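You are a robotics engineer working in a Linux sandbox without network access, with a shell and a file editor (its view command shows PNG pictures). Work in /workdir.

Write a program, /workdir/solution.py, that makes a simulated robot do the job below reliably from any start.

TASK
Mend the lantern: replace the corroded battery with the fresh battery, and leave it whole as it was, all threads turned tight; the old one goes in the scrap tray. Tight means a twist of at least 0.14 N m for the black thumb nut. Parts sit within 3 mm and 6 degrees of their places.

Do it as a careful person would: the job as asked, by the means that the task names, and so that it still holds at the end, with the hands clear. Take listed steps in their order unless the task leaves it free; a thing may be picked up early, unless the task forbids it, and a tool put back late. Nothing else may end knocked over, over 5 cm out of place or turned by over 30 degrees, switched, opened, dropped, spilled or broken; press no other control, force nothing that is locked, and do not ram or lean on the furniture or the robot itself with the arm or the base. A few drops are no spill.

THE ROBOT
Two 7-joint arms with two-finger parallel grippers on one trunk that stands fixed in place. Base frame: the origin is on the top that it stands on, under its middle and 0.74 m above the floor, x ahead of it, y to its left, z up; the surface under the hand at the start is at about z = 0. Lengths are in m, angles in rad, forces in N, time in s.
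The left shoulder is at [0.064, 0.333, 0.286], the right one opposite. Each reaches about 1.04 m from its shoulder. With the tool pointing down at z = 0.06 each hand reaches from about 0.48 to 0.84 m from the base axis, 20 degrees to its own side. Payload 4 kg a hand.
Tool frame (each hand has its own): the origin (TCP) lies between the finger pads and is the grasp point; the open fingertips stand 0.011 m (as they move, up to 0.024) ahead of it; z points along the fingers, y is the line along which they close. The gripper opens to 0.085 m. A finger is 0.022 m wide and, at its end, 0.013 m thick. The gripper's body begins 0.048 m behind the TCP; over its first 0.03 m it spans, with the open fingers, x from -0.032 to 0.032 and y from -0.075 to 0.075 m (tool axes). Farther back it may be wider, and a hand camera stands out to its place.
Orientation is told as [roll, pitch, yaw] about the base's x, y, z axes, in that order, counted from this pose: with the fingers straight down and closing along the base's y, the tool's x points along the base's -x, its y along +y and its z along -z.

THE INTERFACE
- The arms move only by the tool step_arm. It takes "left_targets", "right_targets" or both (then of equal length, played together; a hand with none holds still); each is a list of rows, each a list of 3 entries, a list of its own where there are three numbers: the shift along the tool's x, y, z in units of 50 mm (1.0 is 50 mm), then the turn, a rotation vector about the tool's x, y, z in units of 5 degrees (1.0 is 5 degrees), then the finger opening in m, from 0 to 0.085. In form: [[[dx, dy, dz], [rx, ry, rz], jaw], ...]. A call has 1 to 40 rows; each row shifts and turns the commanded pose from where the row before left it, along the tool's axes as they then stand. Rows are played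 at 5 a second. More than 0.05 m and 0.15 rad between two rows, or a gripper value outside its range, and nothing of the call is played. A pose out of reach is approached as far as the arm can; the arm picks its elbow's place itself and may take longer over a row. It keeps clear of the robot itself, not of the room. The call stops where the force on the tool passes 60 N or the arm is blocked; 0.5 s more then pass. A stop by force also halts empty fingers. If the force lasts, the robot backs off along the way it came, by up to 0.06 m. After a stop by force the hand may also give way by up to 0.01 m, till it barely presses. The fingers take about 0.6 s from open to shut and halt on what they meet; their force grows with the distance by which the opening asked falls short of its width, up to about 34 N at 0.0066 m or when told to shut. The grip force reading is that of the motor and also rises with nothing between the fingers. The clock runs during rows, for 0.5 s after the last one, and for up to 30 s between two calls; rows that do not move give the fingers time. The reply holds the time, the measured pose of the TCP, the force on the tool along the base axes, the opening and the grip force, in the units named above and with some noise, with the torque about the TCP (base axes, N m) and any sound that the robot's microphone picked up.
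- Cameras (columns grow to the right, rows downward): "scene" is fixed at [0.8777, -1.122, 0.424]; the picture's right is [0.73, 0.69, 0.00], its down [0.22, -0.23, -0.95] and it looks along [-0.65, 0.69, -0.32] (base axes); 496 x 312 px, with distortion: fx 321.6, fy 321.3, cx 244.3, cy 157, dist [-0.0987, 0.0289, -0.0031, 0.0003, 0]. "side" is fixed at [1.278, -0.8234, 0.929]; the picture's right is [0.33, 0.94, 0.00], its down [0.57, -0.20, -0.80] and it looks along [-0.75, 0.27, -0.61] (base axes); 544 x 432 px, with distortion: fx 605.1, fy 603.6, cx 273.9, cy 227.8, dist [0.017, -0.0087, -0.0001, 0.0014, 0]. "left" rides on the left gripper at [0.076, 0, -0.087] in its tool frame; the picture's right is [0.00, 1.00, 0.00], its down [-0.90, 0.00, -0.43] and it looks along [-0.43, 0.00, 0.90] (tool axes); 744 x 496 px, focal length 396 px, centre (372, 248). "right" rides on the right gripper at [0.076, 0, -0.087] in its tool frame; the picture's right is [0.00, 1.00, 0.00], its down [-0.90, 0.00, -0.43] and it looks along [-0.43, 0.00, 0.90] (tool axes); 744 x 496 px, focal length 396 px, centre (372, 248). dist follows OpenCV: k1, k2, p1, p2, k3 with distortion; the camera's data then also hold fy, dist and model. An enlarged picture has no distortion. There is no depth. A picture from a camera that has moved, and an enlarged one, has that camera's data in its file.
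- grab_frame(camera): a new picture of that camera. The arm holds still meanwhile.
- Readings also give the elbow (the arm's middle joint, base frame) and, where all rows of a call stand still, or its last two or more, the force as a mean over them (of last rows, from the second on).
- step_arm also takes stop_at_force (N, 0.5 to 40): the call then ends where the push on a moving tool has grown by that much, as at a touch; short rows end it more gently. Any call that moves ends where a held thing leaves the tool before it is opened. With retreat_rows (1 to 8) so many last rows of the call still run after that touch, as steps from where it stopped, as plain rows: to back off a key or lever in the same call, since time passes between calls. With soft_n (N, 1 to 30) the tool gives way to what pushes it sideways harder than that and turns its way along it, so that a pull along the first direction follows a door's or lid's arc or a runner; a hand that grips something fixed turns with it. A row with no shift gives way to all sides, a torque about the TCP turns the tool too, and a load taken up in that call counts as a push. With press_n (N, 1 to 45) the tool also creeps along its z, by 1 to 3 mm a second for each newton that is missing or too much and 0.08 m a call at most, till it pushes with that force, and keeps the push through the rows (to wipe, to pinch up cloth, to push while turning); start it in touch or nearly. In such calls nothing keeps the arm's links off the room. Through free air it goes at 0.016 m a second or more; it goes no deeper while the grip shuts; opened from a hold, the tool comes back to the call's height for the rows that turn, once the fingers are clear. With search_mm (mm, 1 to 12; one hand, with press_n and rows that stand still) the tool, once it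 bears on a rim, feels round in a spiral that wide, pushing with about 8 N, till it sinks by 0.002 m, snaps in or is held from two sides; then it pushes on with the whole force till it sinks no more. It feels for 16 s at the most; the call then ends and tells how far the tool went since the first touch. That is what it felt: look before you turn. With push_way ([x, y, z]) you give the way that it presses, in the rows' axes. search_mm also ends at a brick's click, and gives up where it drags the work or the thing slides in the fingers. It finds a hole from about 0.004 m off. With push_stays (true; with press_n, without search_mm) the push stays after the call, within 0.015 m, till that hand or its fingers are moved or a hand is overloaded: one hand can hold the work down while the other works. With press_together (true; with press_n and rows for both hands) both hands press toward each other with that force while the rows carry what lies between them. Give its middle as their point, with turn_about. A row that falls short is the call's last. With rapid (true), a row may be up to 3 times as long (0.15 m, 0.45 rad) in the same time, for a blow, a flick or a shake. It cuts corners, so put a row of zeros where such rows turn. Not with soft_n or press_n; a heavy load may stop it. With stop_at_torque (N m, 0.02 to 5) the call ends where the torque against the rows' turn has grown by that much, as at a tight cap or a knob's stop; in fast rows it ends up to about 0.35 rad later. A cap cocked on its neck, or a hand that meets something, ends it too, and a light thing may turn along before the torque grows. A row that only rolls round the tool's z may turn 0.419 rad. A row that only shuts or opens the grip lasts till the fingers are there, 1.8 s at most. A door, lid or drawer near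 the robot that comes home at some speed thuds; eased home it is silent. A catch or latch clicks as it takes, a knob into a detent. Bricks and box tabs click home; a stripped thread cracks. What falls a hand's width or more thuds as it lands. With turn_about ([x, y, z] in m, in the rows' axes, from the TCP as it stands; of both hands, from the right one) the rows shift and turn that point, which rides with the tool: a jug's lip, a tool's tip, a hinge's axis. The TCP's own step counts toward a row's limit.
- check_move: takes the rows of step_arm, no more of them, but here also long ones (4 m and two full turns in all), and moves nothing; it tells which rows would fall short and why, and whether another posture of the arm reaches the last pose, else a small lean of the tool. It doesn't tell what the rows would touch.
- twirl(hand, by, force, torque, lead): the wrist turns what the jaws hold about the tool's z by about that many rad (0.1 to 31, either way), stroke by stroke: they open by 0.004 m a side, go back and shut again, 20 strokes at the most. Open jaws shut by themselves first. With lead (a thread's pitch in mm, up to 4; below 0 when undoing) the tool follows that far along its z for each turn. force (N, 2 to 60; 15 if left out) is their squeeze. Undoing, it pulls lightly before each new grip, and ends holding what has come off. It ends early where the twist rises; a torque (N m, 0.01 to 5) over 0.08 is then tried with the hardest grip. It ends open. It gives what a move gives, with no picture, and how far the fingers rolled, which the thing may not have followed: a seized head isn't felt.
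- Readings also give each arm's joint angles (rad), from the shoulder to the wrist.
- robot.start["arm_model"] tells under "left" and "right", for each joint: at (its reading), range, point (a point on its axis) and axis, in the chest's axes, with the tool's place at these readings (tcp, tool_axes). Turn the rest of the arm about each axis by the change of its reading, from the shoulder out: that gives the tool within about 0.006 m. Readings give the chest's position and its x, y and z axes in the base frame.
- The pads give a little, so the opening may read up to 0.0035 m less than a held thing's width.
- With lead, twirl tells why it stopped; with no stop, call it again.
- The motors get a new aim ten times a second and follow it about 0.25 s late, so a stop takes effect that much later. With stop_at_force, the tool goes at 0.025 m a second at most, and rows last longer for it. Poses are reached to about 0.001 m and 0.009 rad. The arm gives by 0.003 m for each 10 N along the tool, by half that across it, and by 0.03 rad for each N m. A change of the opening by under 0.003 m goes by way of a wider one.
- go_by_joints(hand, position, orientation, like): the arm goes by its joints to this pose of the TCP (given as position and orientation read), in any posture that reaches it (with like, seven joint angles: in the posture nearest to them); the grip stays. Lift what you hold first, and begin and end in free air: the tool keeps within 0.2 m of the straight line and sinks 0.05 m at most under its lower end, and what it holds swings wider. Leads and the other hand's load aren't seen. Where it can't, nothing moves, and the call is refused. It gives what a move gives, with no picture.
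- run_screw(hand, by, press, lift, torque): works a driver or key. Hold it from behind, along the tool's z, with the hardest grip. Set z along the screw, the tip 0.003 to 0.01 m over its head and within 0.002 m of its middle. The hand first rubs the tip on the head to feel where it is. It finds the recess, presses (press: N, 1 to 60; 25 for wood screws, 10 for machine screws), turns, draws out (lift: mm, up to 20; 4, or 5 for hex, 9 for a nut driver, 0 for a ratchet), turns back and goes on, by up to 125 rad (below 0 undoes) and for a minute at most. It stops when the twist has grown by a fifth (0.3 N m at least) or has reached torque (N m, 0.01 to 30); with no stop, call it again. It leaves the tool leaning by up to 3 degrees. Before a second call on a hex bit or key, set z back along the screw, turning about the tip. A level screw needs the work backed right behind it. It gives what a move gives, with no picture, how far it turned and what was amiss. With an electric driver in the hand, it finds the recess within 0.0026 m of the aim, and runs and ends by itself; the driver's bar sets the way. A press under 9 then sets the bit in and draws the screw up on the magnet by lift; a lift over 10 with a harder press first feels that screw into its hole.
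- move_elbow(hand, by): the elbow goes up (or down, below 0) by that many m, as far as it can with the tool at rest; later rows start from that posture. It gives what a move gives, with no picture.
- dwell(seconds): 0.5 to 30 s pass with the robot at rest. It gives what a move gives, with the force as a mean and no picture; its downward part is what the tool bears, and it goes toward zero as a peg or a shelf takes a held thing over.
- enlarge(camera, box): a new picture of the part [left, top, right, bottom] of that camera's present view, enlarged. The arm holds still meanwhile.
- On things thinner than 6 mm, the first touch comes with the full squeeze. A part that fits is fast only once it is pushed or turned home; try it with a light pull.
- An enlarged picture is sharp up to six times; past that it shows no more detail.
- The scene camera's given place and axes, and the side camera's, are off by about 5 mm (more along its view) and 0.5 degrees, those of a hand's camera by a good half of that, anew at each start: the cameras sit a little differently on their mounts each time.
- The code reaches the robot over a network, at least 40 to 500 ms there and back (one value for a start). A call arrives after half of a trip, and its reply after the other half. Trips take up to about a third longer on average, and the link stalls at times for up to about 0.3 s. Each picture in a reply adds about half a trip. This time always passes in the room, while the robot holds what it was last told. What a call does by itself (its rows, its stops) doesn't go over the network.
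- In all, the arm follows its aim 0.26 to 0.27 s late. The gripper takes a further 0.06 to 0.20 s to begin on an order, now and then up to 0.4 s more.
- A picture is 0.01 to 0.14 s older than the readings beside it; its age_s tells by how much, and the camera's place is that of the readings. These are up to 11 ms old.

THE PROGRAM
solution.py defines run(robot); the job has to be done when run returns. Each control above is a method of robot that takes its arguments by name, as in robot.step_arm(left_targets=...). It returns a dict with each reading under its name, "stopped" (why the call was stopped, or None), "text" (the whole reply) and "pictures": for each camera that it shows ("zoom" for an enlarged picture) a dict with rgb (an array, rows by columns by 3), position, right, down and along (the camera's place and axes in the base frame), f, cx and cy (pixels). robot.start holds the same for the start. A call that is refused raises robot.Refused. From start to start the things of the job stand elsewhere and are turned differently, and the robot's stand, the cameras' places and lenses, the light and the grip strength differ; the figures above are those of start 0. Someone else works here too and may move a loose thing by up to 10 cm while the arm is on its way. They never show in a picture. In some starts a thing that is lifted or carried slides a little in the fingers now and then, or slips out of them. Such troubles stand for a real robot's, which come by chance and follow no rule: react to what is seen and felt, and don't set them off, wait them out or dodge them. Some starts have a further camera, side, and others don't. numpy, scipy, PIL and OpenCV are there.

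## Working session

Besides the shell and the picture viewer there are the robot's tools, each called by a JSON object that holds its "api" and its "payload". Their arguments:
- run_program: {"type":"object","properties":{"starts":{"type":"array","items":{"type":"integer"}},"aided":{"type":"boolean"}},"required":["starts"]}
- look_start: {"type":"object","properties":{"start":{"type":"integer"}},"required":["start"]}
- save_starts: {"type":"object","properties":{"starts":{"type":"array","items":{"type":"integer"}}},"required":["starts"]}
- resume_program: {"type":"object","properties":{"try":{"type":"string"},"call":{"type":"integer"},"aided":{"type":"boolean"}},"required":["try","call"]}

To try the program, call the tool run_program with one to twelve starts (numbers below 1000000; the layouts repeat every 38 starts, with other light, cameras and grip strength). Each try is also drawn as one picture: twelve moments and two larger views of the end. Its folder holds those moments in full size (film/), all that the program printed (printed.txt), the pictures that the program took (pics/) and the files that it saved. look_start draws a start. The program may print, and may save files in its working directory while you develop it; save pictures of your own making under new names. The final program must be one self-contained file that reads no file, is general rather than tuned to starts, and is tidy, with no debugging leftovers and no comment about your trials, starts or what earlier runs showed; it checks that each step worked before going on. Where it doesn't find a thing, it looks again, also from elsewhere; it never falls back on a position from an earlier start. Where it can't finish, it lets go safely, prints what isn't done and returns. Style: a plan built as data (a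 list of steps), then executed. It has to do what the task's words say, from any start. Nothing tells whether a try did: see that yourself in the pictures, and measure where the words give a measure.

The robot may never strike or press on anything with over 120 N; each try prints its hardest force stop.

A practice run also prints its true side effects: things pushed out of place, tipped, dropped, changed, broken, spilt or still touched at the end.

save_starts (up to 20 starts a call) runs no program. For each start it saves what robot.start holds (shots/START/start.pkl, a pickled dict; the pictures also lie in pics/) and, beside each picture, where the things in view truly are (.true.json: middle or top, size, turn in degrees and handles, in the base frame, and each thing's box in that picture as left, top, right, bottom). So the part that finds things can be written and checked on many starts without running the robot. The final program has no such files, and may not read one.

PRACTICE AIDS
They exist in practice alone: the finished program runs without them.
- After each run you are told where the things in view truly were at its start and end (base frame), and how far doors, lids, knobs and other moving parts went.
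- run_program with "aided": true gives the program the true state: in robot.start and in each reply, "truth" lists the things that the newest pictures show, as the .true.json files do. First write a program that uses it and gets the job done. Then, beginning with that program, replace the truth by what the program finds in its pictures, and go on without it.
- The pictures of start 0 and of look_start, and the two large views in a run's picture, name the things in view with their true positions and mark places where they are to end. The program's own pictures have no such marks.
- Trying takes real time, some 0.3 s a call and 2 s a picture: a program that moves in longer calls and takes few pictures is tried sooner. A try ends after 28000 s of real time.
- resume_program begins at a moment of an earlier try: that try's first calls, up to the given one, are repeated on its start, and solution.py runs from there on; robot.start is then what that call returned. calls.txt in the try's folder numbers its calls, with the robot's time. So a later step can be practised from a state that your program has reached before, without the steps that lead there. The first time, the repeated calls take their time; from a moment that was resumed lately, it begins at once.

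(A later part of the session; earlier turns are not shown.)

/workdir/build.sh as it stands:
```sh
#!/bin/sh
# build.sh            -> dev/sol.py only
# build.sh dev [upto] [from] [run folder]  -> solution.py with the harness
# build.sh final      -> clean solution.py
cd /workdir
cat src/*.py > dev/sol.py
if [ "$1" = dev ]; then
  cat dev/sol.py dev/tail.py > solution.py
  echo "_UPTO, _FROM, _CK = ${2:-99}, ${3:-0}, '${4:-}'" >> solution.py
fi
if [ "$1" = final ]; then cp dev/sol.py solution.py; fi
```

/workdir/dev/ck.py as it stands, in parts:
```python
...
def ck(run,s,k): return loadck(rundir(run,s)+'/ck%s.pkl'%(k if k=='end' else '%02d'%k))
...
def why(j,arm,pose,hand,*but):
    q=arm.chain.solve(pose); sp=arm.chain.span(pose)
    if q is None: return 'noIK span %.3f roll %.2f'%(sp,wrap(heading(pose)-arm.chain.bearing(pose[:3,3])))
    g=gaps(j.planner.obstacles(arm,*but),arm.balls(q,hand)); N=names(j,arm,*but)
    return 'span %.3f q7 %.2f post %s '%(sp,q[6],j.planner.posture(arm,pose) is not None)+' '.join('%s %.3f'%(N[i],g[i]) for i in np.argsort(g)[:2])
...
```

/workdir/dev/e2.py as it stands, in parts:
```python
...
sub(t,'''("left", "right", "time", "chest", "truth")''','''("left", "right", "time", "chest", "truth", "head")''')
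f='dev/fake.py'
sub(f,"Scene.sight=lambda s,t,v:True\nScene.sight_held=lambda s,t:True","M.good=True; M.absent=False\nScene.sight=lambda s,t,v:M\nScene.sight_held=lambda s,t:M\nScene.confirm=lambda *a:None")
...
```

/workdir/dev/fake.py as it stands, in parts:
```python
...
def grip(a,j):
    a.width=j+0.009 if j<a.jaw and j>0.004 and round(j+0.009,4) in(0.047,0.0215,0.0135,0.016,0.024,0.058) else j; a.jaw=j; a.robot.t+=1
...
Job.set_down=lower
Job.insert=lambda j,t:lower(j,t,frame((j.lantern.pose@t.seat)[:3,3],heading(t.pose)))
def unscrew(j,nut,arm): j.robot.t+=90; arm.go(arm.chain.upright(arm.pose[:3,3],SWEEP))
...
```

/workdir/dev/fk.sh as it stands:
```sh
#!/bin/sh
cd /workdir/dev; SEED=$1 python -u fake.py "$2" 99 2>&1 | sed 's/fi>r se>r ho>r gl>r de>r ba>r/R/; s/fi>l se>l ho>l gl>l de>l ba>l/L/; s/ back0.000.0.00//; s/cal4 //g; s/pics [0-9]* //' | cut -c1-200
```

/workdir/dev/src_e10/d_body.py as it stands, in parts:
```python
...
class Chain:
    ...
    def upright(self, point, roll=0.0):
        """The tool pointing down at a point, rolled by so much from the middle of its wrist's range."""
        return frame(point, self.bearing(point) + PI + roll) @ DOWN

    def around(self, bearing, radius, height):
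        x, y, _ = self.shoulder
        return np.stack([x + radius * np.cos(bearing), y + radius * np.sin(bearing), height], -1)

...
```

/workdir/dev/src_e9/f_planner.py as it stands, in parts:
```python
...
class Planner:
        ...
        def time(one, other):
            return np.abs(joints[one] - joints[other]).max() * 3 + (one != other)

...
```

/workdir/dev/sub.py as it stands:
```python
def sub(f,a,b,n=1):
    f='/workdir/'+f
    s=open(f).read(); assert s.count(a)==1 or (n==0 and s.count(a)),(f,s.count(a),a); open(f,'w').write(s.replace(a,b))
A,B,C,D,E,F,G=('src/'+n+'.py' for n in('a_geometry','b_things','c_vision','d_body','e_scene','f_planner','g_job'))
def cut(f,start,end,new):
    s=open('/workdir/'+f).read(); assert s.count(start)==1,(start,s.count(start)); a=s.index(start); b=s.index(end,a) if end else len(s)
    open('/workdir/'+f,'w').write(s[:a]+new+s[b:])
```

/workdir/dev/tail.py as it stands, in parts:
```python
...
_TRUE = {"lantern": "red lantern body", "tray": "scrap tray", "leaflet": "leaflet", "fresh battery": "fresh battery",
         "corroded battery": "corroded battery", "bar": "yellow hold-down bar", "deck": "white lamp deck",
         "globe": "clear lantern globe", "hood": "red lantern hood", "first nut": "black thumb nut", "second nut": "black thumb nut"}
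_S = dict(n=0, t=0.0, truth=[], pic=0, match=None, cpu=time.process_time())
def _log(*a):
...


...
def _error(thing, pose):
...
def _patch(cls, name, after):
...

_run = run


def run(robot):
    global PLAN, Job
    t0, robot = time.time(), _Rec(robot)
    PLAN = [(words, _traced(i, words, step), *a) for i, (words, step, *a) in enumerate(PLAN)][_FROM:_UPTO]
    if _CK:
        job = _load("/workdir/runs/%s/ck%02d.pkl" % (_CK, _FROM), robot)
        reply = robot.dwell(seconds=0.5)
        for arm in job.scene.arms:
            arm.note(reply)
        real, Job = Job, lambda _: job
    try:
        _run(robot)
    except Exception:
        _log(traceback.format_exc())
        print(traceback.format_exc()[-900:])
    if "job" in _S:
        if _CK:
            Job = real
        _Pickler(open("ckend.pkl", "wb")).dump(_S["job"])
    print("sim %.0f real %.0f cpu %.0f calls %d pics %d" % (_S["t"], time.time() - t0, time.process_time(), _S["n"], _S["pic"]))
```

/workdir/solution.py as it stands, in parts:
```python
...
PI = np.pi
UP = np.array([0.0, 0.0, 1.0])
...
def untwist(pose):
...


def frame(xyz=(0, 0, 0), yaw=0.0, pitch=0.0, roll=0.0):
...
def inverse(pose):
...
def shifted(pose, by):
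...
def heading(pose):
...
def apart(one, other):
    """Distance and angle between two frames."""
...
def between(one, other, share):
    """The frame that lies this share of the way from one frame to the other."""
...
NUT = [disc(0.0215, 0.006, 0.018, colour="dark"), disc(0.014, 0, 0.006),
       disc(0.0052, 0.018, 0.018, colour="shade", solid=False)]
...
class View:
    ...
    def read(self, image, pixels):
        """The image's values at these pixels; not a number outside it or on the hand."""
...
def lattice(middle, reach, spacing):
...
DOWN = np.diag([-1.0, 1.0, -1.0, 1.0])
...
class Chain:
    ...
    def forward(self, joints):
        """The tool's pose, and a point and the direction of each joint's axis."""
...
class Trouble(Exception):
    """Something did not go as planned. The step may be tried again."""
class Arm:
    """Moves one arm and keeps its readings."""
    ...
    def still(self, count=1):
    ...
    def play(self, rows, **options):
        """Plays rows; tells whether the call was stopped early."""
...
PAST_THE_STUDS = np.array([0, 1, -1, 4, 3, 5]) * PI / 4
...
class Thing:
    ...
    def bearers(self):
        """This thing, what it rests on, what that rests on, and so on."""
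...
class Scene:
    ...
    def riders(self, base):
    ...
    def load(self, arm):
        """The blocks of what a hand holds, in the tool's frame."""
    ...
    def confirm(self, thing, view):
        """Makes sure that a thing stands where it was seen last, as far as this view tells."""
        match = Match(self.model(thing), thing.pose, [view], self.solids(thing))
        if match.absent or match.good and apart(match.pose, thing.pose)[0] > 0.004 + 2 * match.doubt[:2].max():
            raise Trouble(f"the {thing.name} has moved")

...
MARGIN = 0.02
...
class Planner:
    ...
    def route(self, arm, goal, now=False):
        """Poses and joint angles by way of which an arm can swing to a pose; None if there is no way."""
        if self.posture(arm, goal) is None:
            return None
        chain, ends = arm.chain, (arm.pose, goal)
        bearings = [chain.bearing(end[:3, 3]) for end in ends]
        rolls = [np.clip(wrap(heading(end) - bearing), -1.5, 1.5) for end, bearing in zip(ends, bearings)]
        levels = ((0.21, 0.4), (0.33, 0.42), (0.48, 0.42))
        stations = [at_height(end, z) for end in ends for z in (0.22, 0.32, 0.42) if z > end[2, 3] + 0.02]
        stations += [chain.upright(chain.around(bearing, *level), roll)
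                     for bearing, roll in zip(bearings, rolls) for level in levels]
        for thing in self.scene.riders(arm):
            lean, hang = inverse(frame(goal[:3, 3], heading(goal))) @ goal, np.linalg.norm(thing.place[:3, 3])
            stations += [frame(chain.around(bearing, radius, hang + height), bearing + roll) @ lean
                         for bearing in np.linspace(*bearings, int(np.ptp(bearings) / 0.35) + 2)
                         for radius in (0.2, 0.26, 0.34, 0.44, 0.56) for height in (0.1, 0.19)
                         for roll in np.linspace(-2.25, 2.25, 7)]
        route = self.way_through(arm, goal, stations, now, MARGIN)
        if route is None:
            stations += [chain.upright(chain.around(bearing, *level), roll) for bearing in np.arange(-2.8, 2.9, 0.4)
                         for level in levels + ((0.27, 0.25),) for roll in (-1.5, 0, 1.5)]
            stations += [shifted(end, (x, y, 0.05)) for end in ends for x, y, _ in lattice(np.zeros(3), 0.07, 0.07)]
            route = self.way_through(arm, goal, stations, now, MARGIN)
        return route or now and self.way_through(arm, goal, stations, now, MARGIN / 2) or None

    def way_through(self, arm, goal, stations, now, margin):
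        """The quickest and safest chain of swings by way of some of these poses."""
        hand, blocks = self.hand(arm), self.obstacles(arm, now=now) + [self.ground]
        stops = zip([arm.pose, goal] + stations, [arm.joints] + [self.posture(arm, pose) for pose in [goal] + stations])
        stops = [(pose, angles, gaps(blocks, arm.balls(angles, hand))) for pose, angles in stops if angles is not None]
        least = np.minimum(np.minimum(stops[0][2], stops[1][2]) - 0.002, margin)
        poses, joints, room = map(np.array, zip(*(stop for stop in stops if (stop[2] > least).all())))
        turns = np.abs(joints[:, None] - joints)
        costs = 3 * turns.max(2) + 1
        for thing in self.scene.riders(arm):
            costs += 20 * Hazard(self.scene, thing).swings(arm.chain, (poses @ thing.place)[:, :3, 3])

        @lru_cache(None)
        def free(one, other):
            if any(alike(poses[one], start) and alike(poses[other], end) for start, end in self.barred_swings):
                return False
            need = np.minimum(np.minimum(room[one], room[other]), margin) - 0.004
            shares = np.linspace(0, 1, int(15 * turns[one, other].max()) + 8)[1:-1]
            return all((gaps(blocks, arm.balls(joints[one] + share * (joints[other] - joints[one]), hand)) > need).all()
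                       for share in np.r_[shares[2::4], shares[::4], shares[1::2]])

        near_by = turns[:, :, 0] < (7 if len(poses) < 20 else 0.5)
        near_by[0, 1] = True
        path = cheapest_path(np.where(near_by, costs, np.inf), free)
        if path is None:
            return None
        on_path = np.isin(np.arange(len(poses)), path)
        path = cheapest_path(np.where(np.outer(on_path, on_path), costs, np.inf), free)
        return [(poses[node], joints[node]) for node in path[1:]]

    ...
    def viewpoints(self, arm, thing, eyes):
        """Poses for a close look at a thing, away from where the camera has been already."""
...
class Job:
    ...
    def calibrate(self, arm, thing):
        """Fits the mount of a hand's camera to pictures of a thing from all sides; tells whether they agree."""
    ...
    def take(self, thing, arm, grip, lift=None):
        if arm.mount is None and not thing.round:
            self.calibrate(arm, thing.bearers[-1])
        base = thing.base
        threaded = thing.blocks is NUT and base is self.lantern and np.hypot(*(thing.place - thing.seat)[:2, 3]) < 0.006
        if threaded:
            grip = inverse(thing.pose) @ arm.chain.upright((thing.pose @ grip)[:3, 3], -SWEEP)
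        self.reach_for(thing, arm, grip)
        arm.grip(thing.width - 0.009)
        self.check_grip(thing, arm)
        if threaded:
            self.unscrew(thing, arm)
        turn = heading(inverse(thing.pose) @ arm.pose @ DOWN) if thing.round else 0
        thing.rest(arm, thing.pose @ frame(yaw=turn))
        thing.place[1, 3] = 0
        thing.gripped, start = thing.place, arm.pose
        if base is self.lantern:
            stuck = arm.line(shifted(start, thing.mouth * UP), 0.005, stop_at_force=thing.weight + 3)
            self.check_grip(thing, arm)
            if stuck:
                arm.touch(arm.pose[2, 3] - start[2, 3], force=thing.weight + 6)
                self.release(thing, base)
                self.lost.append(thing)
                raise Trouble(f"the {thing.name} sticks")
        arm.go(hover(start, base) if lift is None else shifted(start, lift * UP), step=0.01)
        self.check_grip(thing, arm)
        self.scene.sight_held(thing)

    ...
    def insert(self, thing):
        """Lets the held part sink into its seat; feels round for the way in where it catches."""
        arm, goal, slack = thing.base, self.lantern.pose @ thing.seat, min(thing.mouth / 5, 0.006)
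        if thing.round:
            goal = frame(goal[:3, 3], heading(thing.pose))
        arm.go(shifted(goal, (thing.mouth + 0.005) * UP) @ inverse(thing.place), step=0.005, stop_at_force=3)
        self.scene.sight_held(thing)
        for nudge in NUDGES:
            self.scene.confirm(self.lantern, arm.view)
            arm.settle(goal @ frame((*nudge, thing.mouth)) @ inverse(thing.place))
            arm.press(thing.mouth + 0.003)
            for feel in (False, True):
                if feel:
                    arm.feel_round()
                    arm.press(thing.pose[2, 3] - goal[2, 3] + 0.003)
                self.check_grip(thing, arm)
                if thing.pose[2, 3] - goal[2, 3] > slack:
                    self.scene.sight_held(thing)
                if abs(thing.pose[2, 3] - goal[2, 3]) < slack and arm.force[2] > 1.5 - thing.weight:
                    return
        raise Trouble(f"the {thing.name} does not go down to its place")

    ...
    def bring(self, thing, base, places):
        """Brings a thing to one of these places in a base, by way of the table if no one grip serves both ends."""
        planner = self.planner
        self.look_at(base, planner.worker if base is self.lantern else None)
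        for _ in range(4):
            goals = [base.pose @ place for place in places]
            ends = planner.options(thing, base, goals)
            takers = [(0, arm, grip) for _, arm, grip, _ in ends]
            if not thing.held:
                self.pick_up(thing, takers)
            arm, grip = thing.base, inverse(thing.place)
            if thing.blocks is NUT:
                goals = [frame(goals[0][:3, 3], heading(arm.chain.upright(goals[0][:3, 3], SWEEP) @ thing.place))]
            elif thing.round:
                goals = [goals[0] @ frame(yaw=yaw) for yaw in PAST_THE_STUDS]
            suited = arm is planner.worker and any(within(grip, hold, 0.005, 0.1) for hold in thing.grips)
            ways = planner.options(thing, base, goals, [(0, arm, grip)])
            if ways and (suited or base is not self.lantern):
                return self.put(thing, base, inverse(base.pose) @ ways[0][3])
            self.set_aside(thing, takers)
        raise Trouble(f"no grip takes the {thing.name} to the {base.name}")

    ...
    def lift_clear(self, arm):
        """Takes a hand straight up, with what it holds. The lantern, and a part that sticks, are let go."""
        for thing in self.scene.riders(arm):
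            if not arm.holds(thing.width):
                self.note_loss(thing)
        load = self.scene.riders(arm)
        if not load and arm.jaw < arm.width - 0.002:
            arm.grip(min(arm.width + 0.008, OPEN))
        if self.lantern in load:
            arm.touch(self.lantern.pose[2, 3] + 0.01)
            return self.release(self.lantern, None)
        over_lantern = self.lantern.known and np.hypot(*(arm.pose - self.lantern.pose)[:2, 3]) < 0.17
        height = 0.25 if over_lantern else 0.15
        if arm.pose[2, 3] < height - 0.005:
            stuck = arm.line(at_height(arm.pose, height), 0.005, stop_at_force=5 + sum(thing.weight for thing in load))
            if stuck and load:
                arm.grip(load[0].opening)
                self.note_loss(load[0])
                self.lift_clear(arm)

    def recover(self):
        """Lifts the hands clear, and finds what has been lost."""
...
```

```bash
cd /workdir/dev; python - <<'EOF'
from ck import *
j=ck(30,106,9); p=j.planner; arm=p.worker; L=j.lantern; chain=arm.chain
hand=p.hand(arm)
print(arm.sector, why(j,arm,arm.pose,hand))
for b in np.arange(-2.4,-1.1,0.4):
    for lv in ((0.21, 0.4), (0.33, 0.42),(0.27,0.25),(0.2,0.16),(0.2,0.25)):
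        print(round(b,1),lv,[why(j,arm,chain.upright(chain.around(b,*lv),r),hand).split('True')[-1][:13] for r in(-1.5,0,1.5)])
EOF
awk '/==== 11 /{on=1} /==== 12 /{on=0} on' ../runs/030_start104/log.txt | grep -A1 calibrate | cut -c1-150 | grep -v "^--" | tail -8
```

```text
(np.float64(-2.199999999999999), np.float64(-0.1999999999999978)) span 0.335 q7 -0.00 post True stand2 0.022 stand1 0.039
-2.4 (0.21, 0.4) ['span 0.473 q7', 'span 0.473 q7', 'span 0.473 q7']
-2.4 (0.33, 0.42) ['span 0.553 q7', 'span 0.553 q7', 'span 0.553 q7']
-2.4 (0.27, 0.25) ['span 0.385 q7', 'span 0.385 q7', 'span 0.385 q7']
-2.4 (0.2, 0.16) ['span 0.272 q7', 'span 0.272 q7', 'span 0.272 q7']
-2.4 (0.2, 0.25) ['span 0.339 q7', 'span 0.339 q7', 'span 0.339 q7']
-2.0 (0.21, 0.4) [' wall 0.036 s', ' stand2 0.035', ' wall 0.036 s']
-2.0 (0.33, 0.42) [' stand3 -0.03', ' stand3 -0.03', ' stand3 -0.03']
-2.0 (0.27, 0.25) [' stand2 -0.01', ' stand2 -0.01', ' stand2 -0.00']
-2.0 (0.2, 0.16) [' stand2 0.049', ' stand2 0.032', ' stand2 0.051']
-2.0 (0.2, 0.25) [' stand2 0.051', ' stand2 0.032', ' stand2 0.052']
-1.6 (0.21, 0.4) [' wall 0.055 t', ' wall 0.055 t', ' wall 0.055 t']
-1.6 (0.33, 0.42) [' stand2 0.030', ' stand2 0.044', ' stand2 0.069']
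-1.6 (0.27, 0.25) [' stand2 0.022', ' stand2 0.028', ' stand2 0.046']
-1.6 (0.2, 0.16) [' stand2 0.060', ' stand2 0.050', ' stand2 0.056']
-1.6 (0.2, 0.25) [' stand5 0.062', ' stand2 0.067', ' stand5 0.062']
-1.2 (0.21, 0.4) [' tray0 0.070 ', ' tray0 0.070 ', ' tray0 0.070 ']
-1.2 (0.33, 0.42) [' tray0 0.070 ', ' tray0 0.070 ', ' tray0 0.070 ']
-1.2 (0.27, 0.25) [' tray0 0.070 ', ' tray0 0.070 ', ' tray0 0.070 ']
-1.2 (0.2, 0.16) [' stand5 0.062', ' tray0 0.070 ', ' stand5 0.062']
-1.2 (0.2, 0.25) [' stand5 0.062', ' tray0 0.070 ', ' stand5 0.062']
 315 t1025 go_by r scrap>bring>pick_up>take>reach_for>hover_over>travel>move>swing (-0.2260 0.1437 0.1502) y-1.64 w0.0448 F(-0.7 -0.2 -0.1)
 328 t1072 go_by r scrap>bring>pick_up>take>calibrate>travel>move>swing (0.3552 -0.2964 0.2332) y-1.63 w0.0436 F(0.3 0.6 0.8) cpu8.2
 329 t1075 go_by r scrap>bring>pick_up>take>calibrate>travel>move>swing (0.1909 -0.0979 0.3182) y-1.39 w0.0436 F(0.2 -0.4 0.1)
 330 t1078 go_by r scrap>bring>pick_up>take>calibrate>travel>move>swing (-0.0278 -0.1390 0.4003) y-1.15 w0.0436 F(0.2 -1.0 -1.1)
 331 t1080 go_by r scrap>bring>pick_up>take>calibrate>travel>move>swing (-0.0951 -0.1882 0.4000) y-0.74 w0.0436 F(0.9 -0.2 0.4)
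 332 t1083 go_by r scrap>bring>pick_up>take>calibrate>travel>move>swing (-0.3150 0.0576 0.2063) y-1.50 w0.0436 F(0.0 0.3 0.5)
 333 t1083 grab_ r scrap>bring>pick_up>take>calibrate>view pic66
 334 t1088 go_by r scrap>bring>pick_up>take>reach_for>hover_over>travel>move>swing (-0.2254 0.1410 0.1499) y-1.63 w0.0436 F(-0.6 -0.1 0.1)
```

```bash
cd /workdir/dev; python - <<'EOF'
from sub import *
cut(F,'''        for thing in self.scene.riders(arm):
            lean, hang''','''    def way_through(''','''        load = self.scene.riders(arm)
        lean = inverse(frame(goal[:3, 3], heading(goal))) @ goal if load else frame(yaw=PI) @ DOWN
        hang = np.linalg.norm(load[0].place[:3, 3]) if load else 0.06
        low = [frame(chain.around(bearing, radius, hang + height), bearing + roll) @ lean
               for bearing in np.linspace(*bearings, int(np.ptp(bearings) / 0.35) + 2)
               for radius in (0.2, 0.26, 0.34, 0.44, 0.56) for height in (0.1, 0.19)
               for roll in np.linspace(-2.25, 2.25, 7)]
        route = self.way_through(arm, goal, stations + low if load else stations, now, MARGIN)
        if route is None:
            stations += low + [shifted(end, spot) for end in ends for spot in lattice(0.05 * UP, 0.07, 0.07)]
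            stations += [chain.upright(chain.around(bearing, *level), roll) for bearing in np.arange(-2.8, 2.9, 0.4)
                         for level in levels + ((0.27, 0.25),) for roll in (-1.5, 0, 1.5)]
            route = self.way_through(arm, goal, stations, now, MARGIN)
        return route or now and self.way_through(arm, goal, stations, now, MARGIN / 2) or None

''')
sub(F,"(7 if len(poses) < 20 else 0.5)","(7 if len(poses) < 20 else 0.6)")
sub(G,'''        if arm.mount is None and not thing.round:
            self.calibrate(arm, thing.bearers[-1])
''','''        for target in (thing.bearers[-1], self.tray, self.lantern):
            if arm.mount is None and not target.round:
                self.calibrate(arm, target)
''')
sub(G,'''arm.pose @ DOWN) if thing.round else 0''','''arm.pose @ DOWN) if thing.blocks is NUT else 0''')
sub(G,'''        if thing.round:
            goal = frame(goal[:3, 3], heading(thing.pose))
''','')
sub(G,'''            elif thing.round:
                goals = [goals[0] @ frame(yaw=yaw) for yaw in PAST_THE_STUDS]
''','')
sub(E,"> 0.004 + 2 * match.doubt","> 0.006 + 2 * match.doubt")
sub('dev/fake.py',"frame((j.lantern.pose@t.seat)[:3,3],heading(t.pose)))","frame((j.lantern.pose@t.seat)[:3,3],heading(t.pose if t.blocks is NUT else j.lantern.pose@t.seat)))")
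sub('dev/tail.py','''_run = run
''','''_INJ = dict(left=None, thing=None, done=set())
_RNG = np.random.default_rng()


def _inject_setup(chance, only):
    line, swing, take = Arm.line, Arm.swing, Job.take

    def _take(job, thing, *a):
        key = (thing.name, thing.base is None)
        _INJ["left"] = None
        if key not in _INJ["done"] and _RNG.random() < chance and (not only or thing.name in only):
            _INJ.update(left=_RNG.uniform(0.015, 0.4) if thing.base is not None else _RNG.uniform(0.015, 0.6), thing=thing)
        _INJ["done"].add(key)
        return take(job, thing, *a)

    def _drop(arm, poses):
        thing, jaw = _INJ["thing"], arm.jaw
        _INJ["left"] = None
        rows = [arm.row(*np.split(untwist(inverse(one) @ other), 2)) for one, other in zip(poses, poses[1:])]
        for row in rows[1:]:
            row[2] = thing.width + 0.005
        _log("#### INJECT", thing.name, "at", np.round((poses[2] @ thing.place)[:3, 3], 3), "speed %.2f" % (apart(*poses[:2])[0] * 5),
             "from lantern %.2f" % np.hypot(*(poses[2] - _S["J"].lantern.pose)[:2, 3]))
        arm.play(rows)
        arm.jaw = thing.width + 0.005
        arm.play(arm.still(2))
        arm.grip(jaw)
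        raise Trouble("INJECTED %s" % thing.name)

    def _line(arm, goal, step=0.02, **k):
        d = apart(arm.pose, goal)[0]
        if _INJ["left"] is not None and _INJ["thing"].base is arm and d > 0.012:
            if _INJ["left"] < d:
                _INJ["left"], share = None, _INJ["left"] / d
                start, ds = arm.pose, min(step / d, 0.3)
                share = min(share, 1 - 3 * ds)
                line(arm, between(start, goal, share), step, **k)
                _drop(arm, [between(start, goal, share + i * ds) for i in range(4)])
            _INJ["left"] -= d
        return line(arm, goal, step, **k)

    def _swing(arm, goal):
        if _INJ["left"] is not None and _INJ["thing"].base is arm:
            d, angle = apart(arm.pose, arm.chain.forward(goal)[0])
            if _INJ["left"] < d:
                start, ds = arm.joints, min(0.022 / d, 0.08 / max(angle, 0.01), 0.3)
                share = min(_INJ["left"] / d, 1 - 3 * ds)
                _INJ["left"] = None
                swing(arm, start + share * (goal - start))
                _drop(arm, [arm.chain.forward(start + (share + i * ds) * (goal - start))[0] for i in range(4)])
            _INJ["left"] -= d
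        return swing(arm, goal)

    Arm.line, Arm.swing, Job.take = _line, _swing, _take
    _patch(Job, "__init__", lambda r, job, *a: _S.update(J=job))
    _patch(Scene, "trace", lambda r, s, t, *a: _log("       trace", t.name, r, _error(t, t.pose), t.base and t.base.name,
           [(np.round(q["centre"], 3).tolist(), q["tilt"]) for q in _S["truth"] if q["name"] == _TRUE[t.name] and "tilt" in q]))


_run = run
''')
sub('dev/tail.py','''    if _CK:
        job = _load''','''    if _DROPS:
        _inject_setup(*_DROPS)
    if _CK:
        job = _load''')
sub('dev/tail.py','''        real, Job = Job''','''        _S["J"] = job
        real, Job = Job''')
sub('build.sh','''>> solution.py
''','''>> solution.py
  echo "_DROPS = ${DROPS:-None}" >> solution.py
''')
EOF
cd ..; ./build.sh; cd dev; python - <<'EOF'
from ck import *
j=ck(30,106,9); p=j.planner; arm=p.worker; L=j.lantern
t=time.time()
for sh,pose in itertools.islice(p.viewpoints(arm,L,[]),1): print(sh,pose[:3,3],[x[0][:3,3].round(2) for x in p.route(arm,pose)])
print(time.time()-t)
EOF
cd ..;  timeout 500 dev/fk.sh 3 "[28,30,1,32]" | cut -c1-170
```

```text
1.0 [ 0.257 -0.186  0.188] [array([-0.05,  0.17,  0.25]), array([0.05, 0.12, 0.4 ]), array([ 0.26, -0.19,  0.19])]
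2.7618603706359863
30 OK t=1614 cpu 93 L10.7 off0.00 edge0.00 hi2.1/0.0 R22 5 lean0.60 W=l d0.06 r0.53 L co>l fr>r MOVED bar(0.24,-0.10) SLIDE bar l 0.18 lean0.00 lean0.60 
28 OK t=1677 cpu 128 L12.4 off0.00 edge0.00 hi2.0/0.0 R27 5 lean0.30 W=l d0.06 r0.54 L co>l cal0 lean0.60 fr>r MOVED bar(0.27,0.22) lean0.35 ba>l 
1 OK t=1439 cpu 52 L8.6 off0.00 edge0.00 hi1.0/0.0 R17 5 W=r d0.08 r0.28 R MOVED deck(0.23,-0.05) 
32 OK t=1680 cpu 90 L10.1 off0.00 edge0.00 hi1.4/0.2 R21 5 W=l d0.00 r0.47 L SLIDE fresh battery r 0.05 lean0.00 MOVED fresh battery(0.06,0.24) SLIDE fresh battery r 0.10
```

```bash
cd /workdir; DROPS="(0.35, ())" ./build.sh dev; tail -2 solution.py; python -c "
import ast; ast.parse(open('solution.py').read())"
```

```text
_UPTO, _FROM, _CK = 99, 0, ''
_DROPS = (0.35, ())
```

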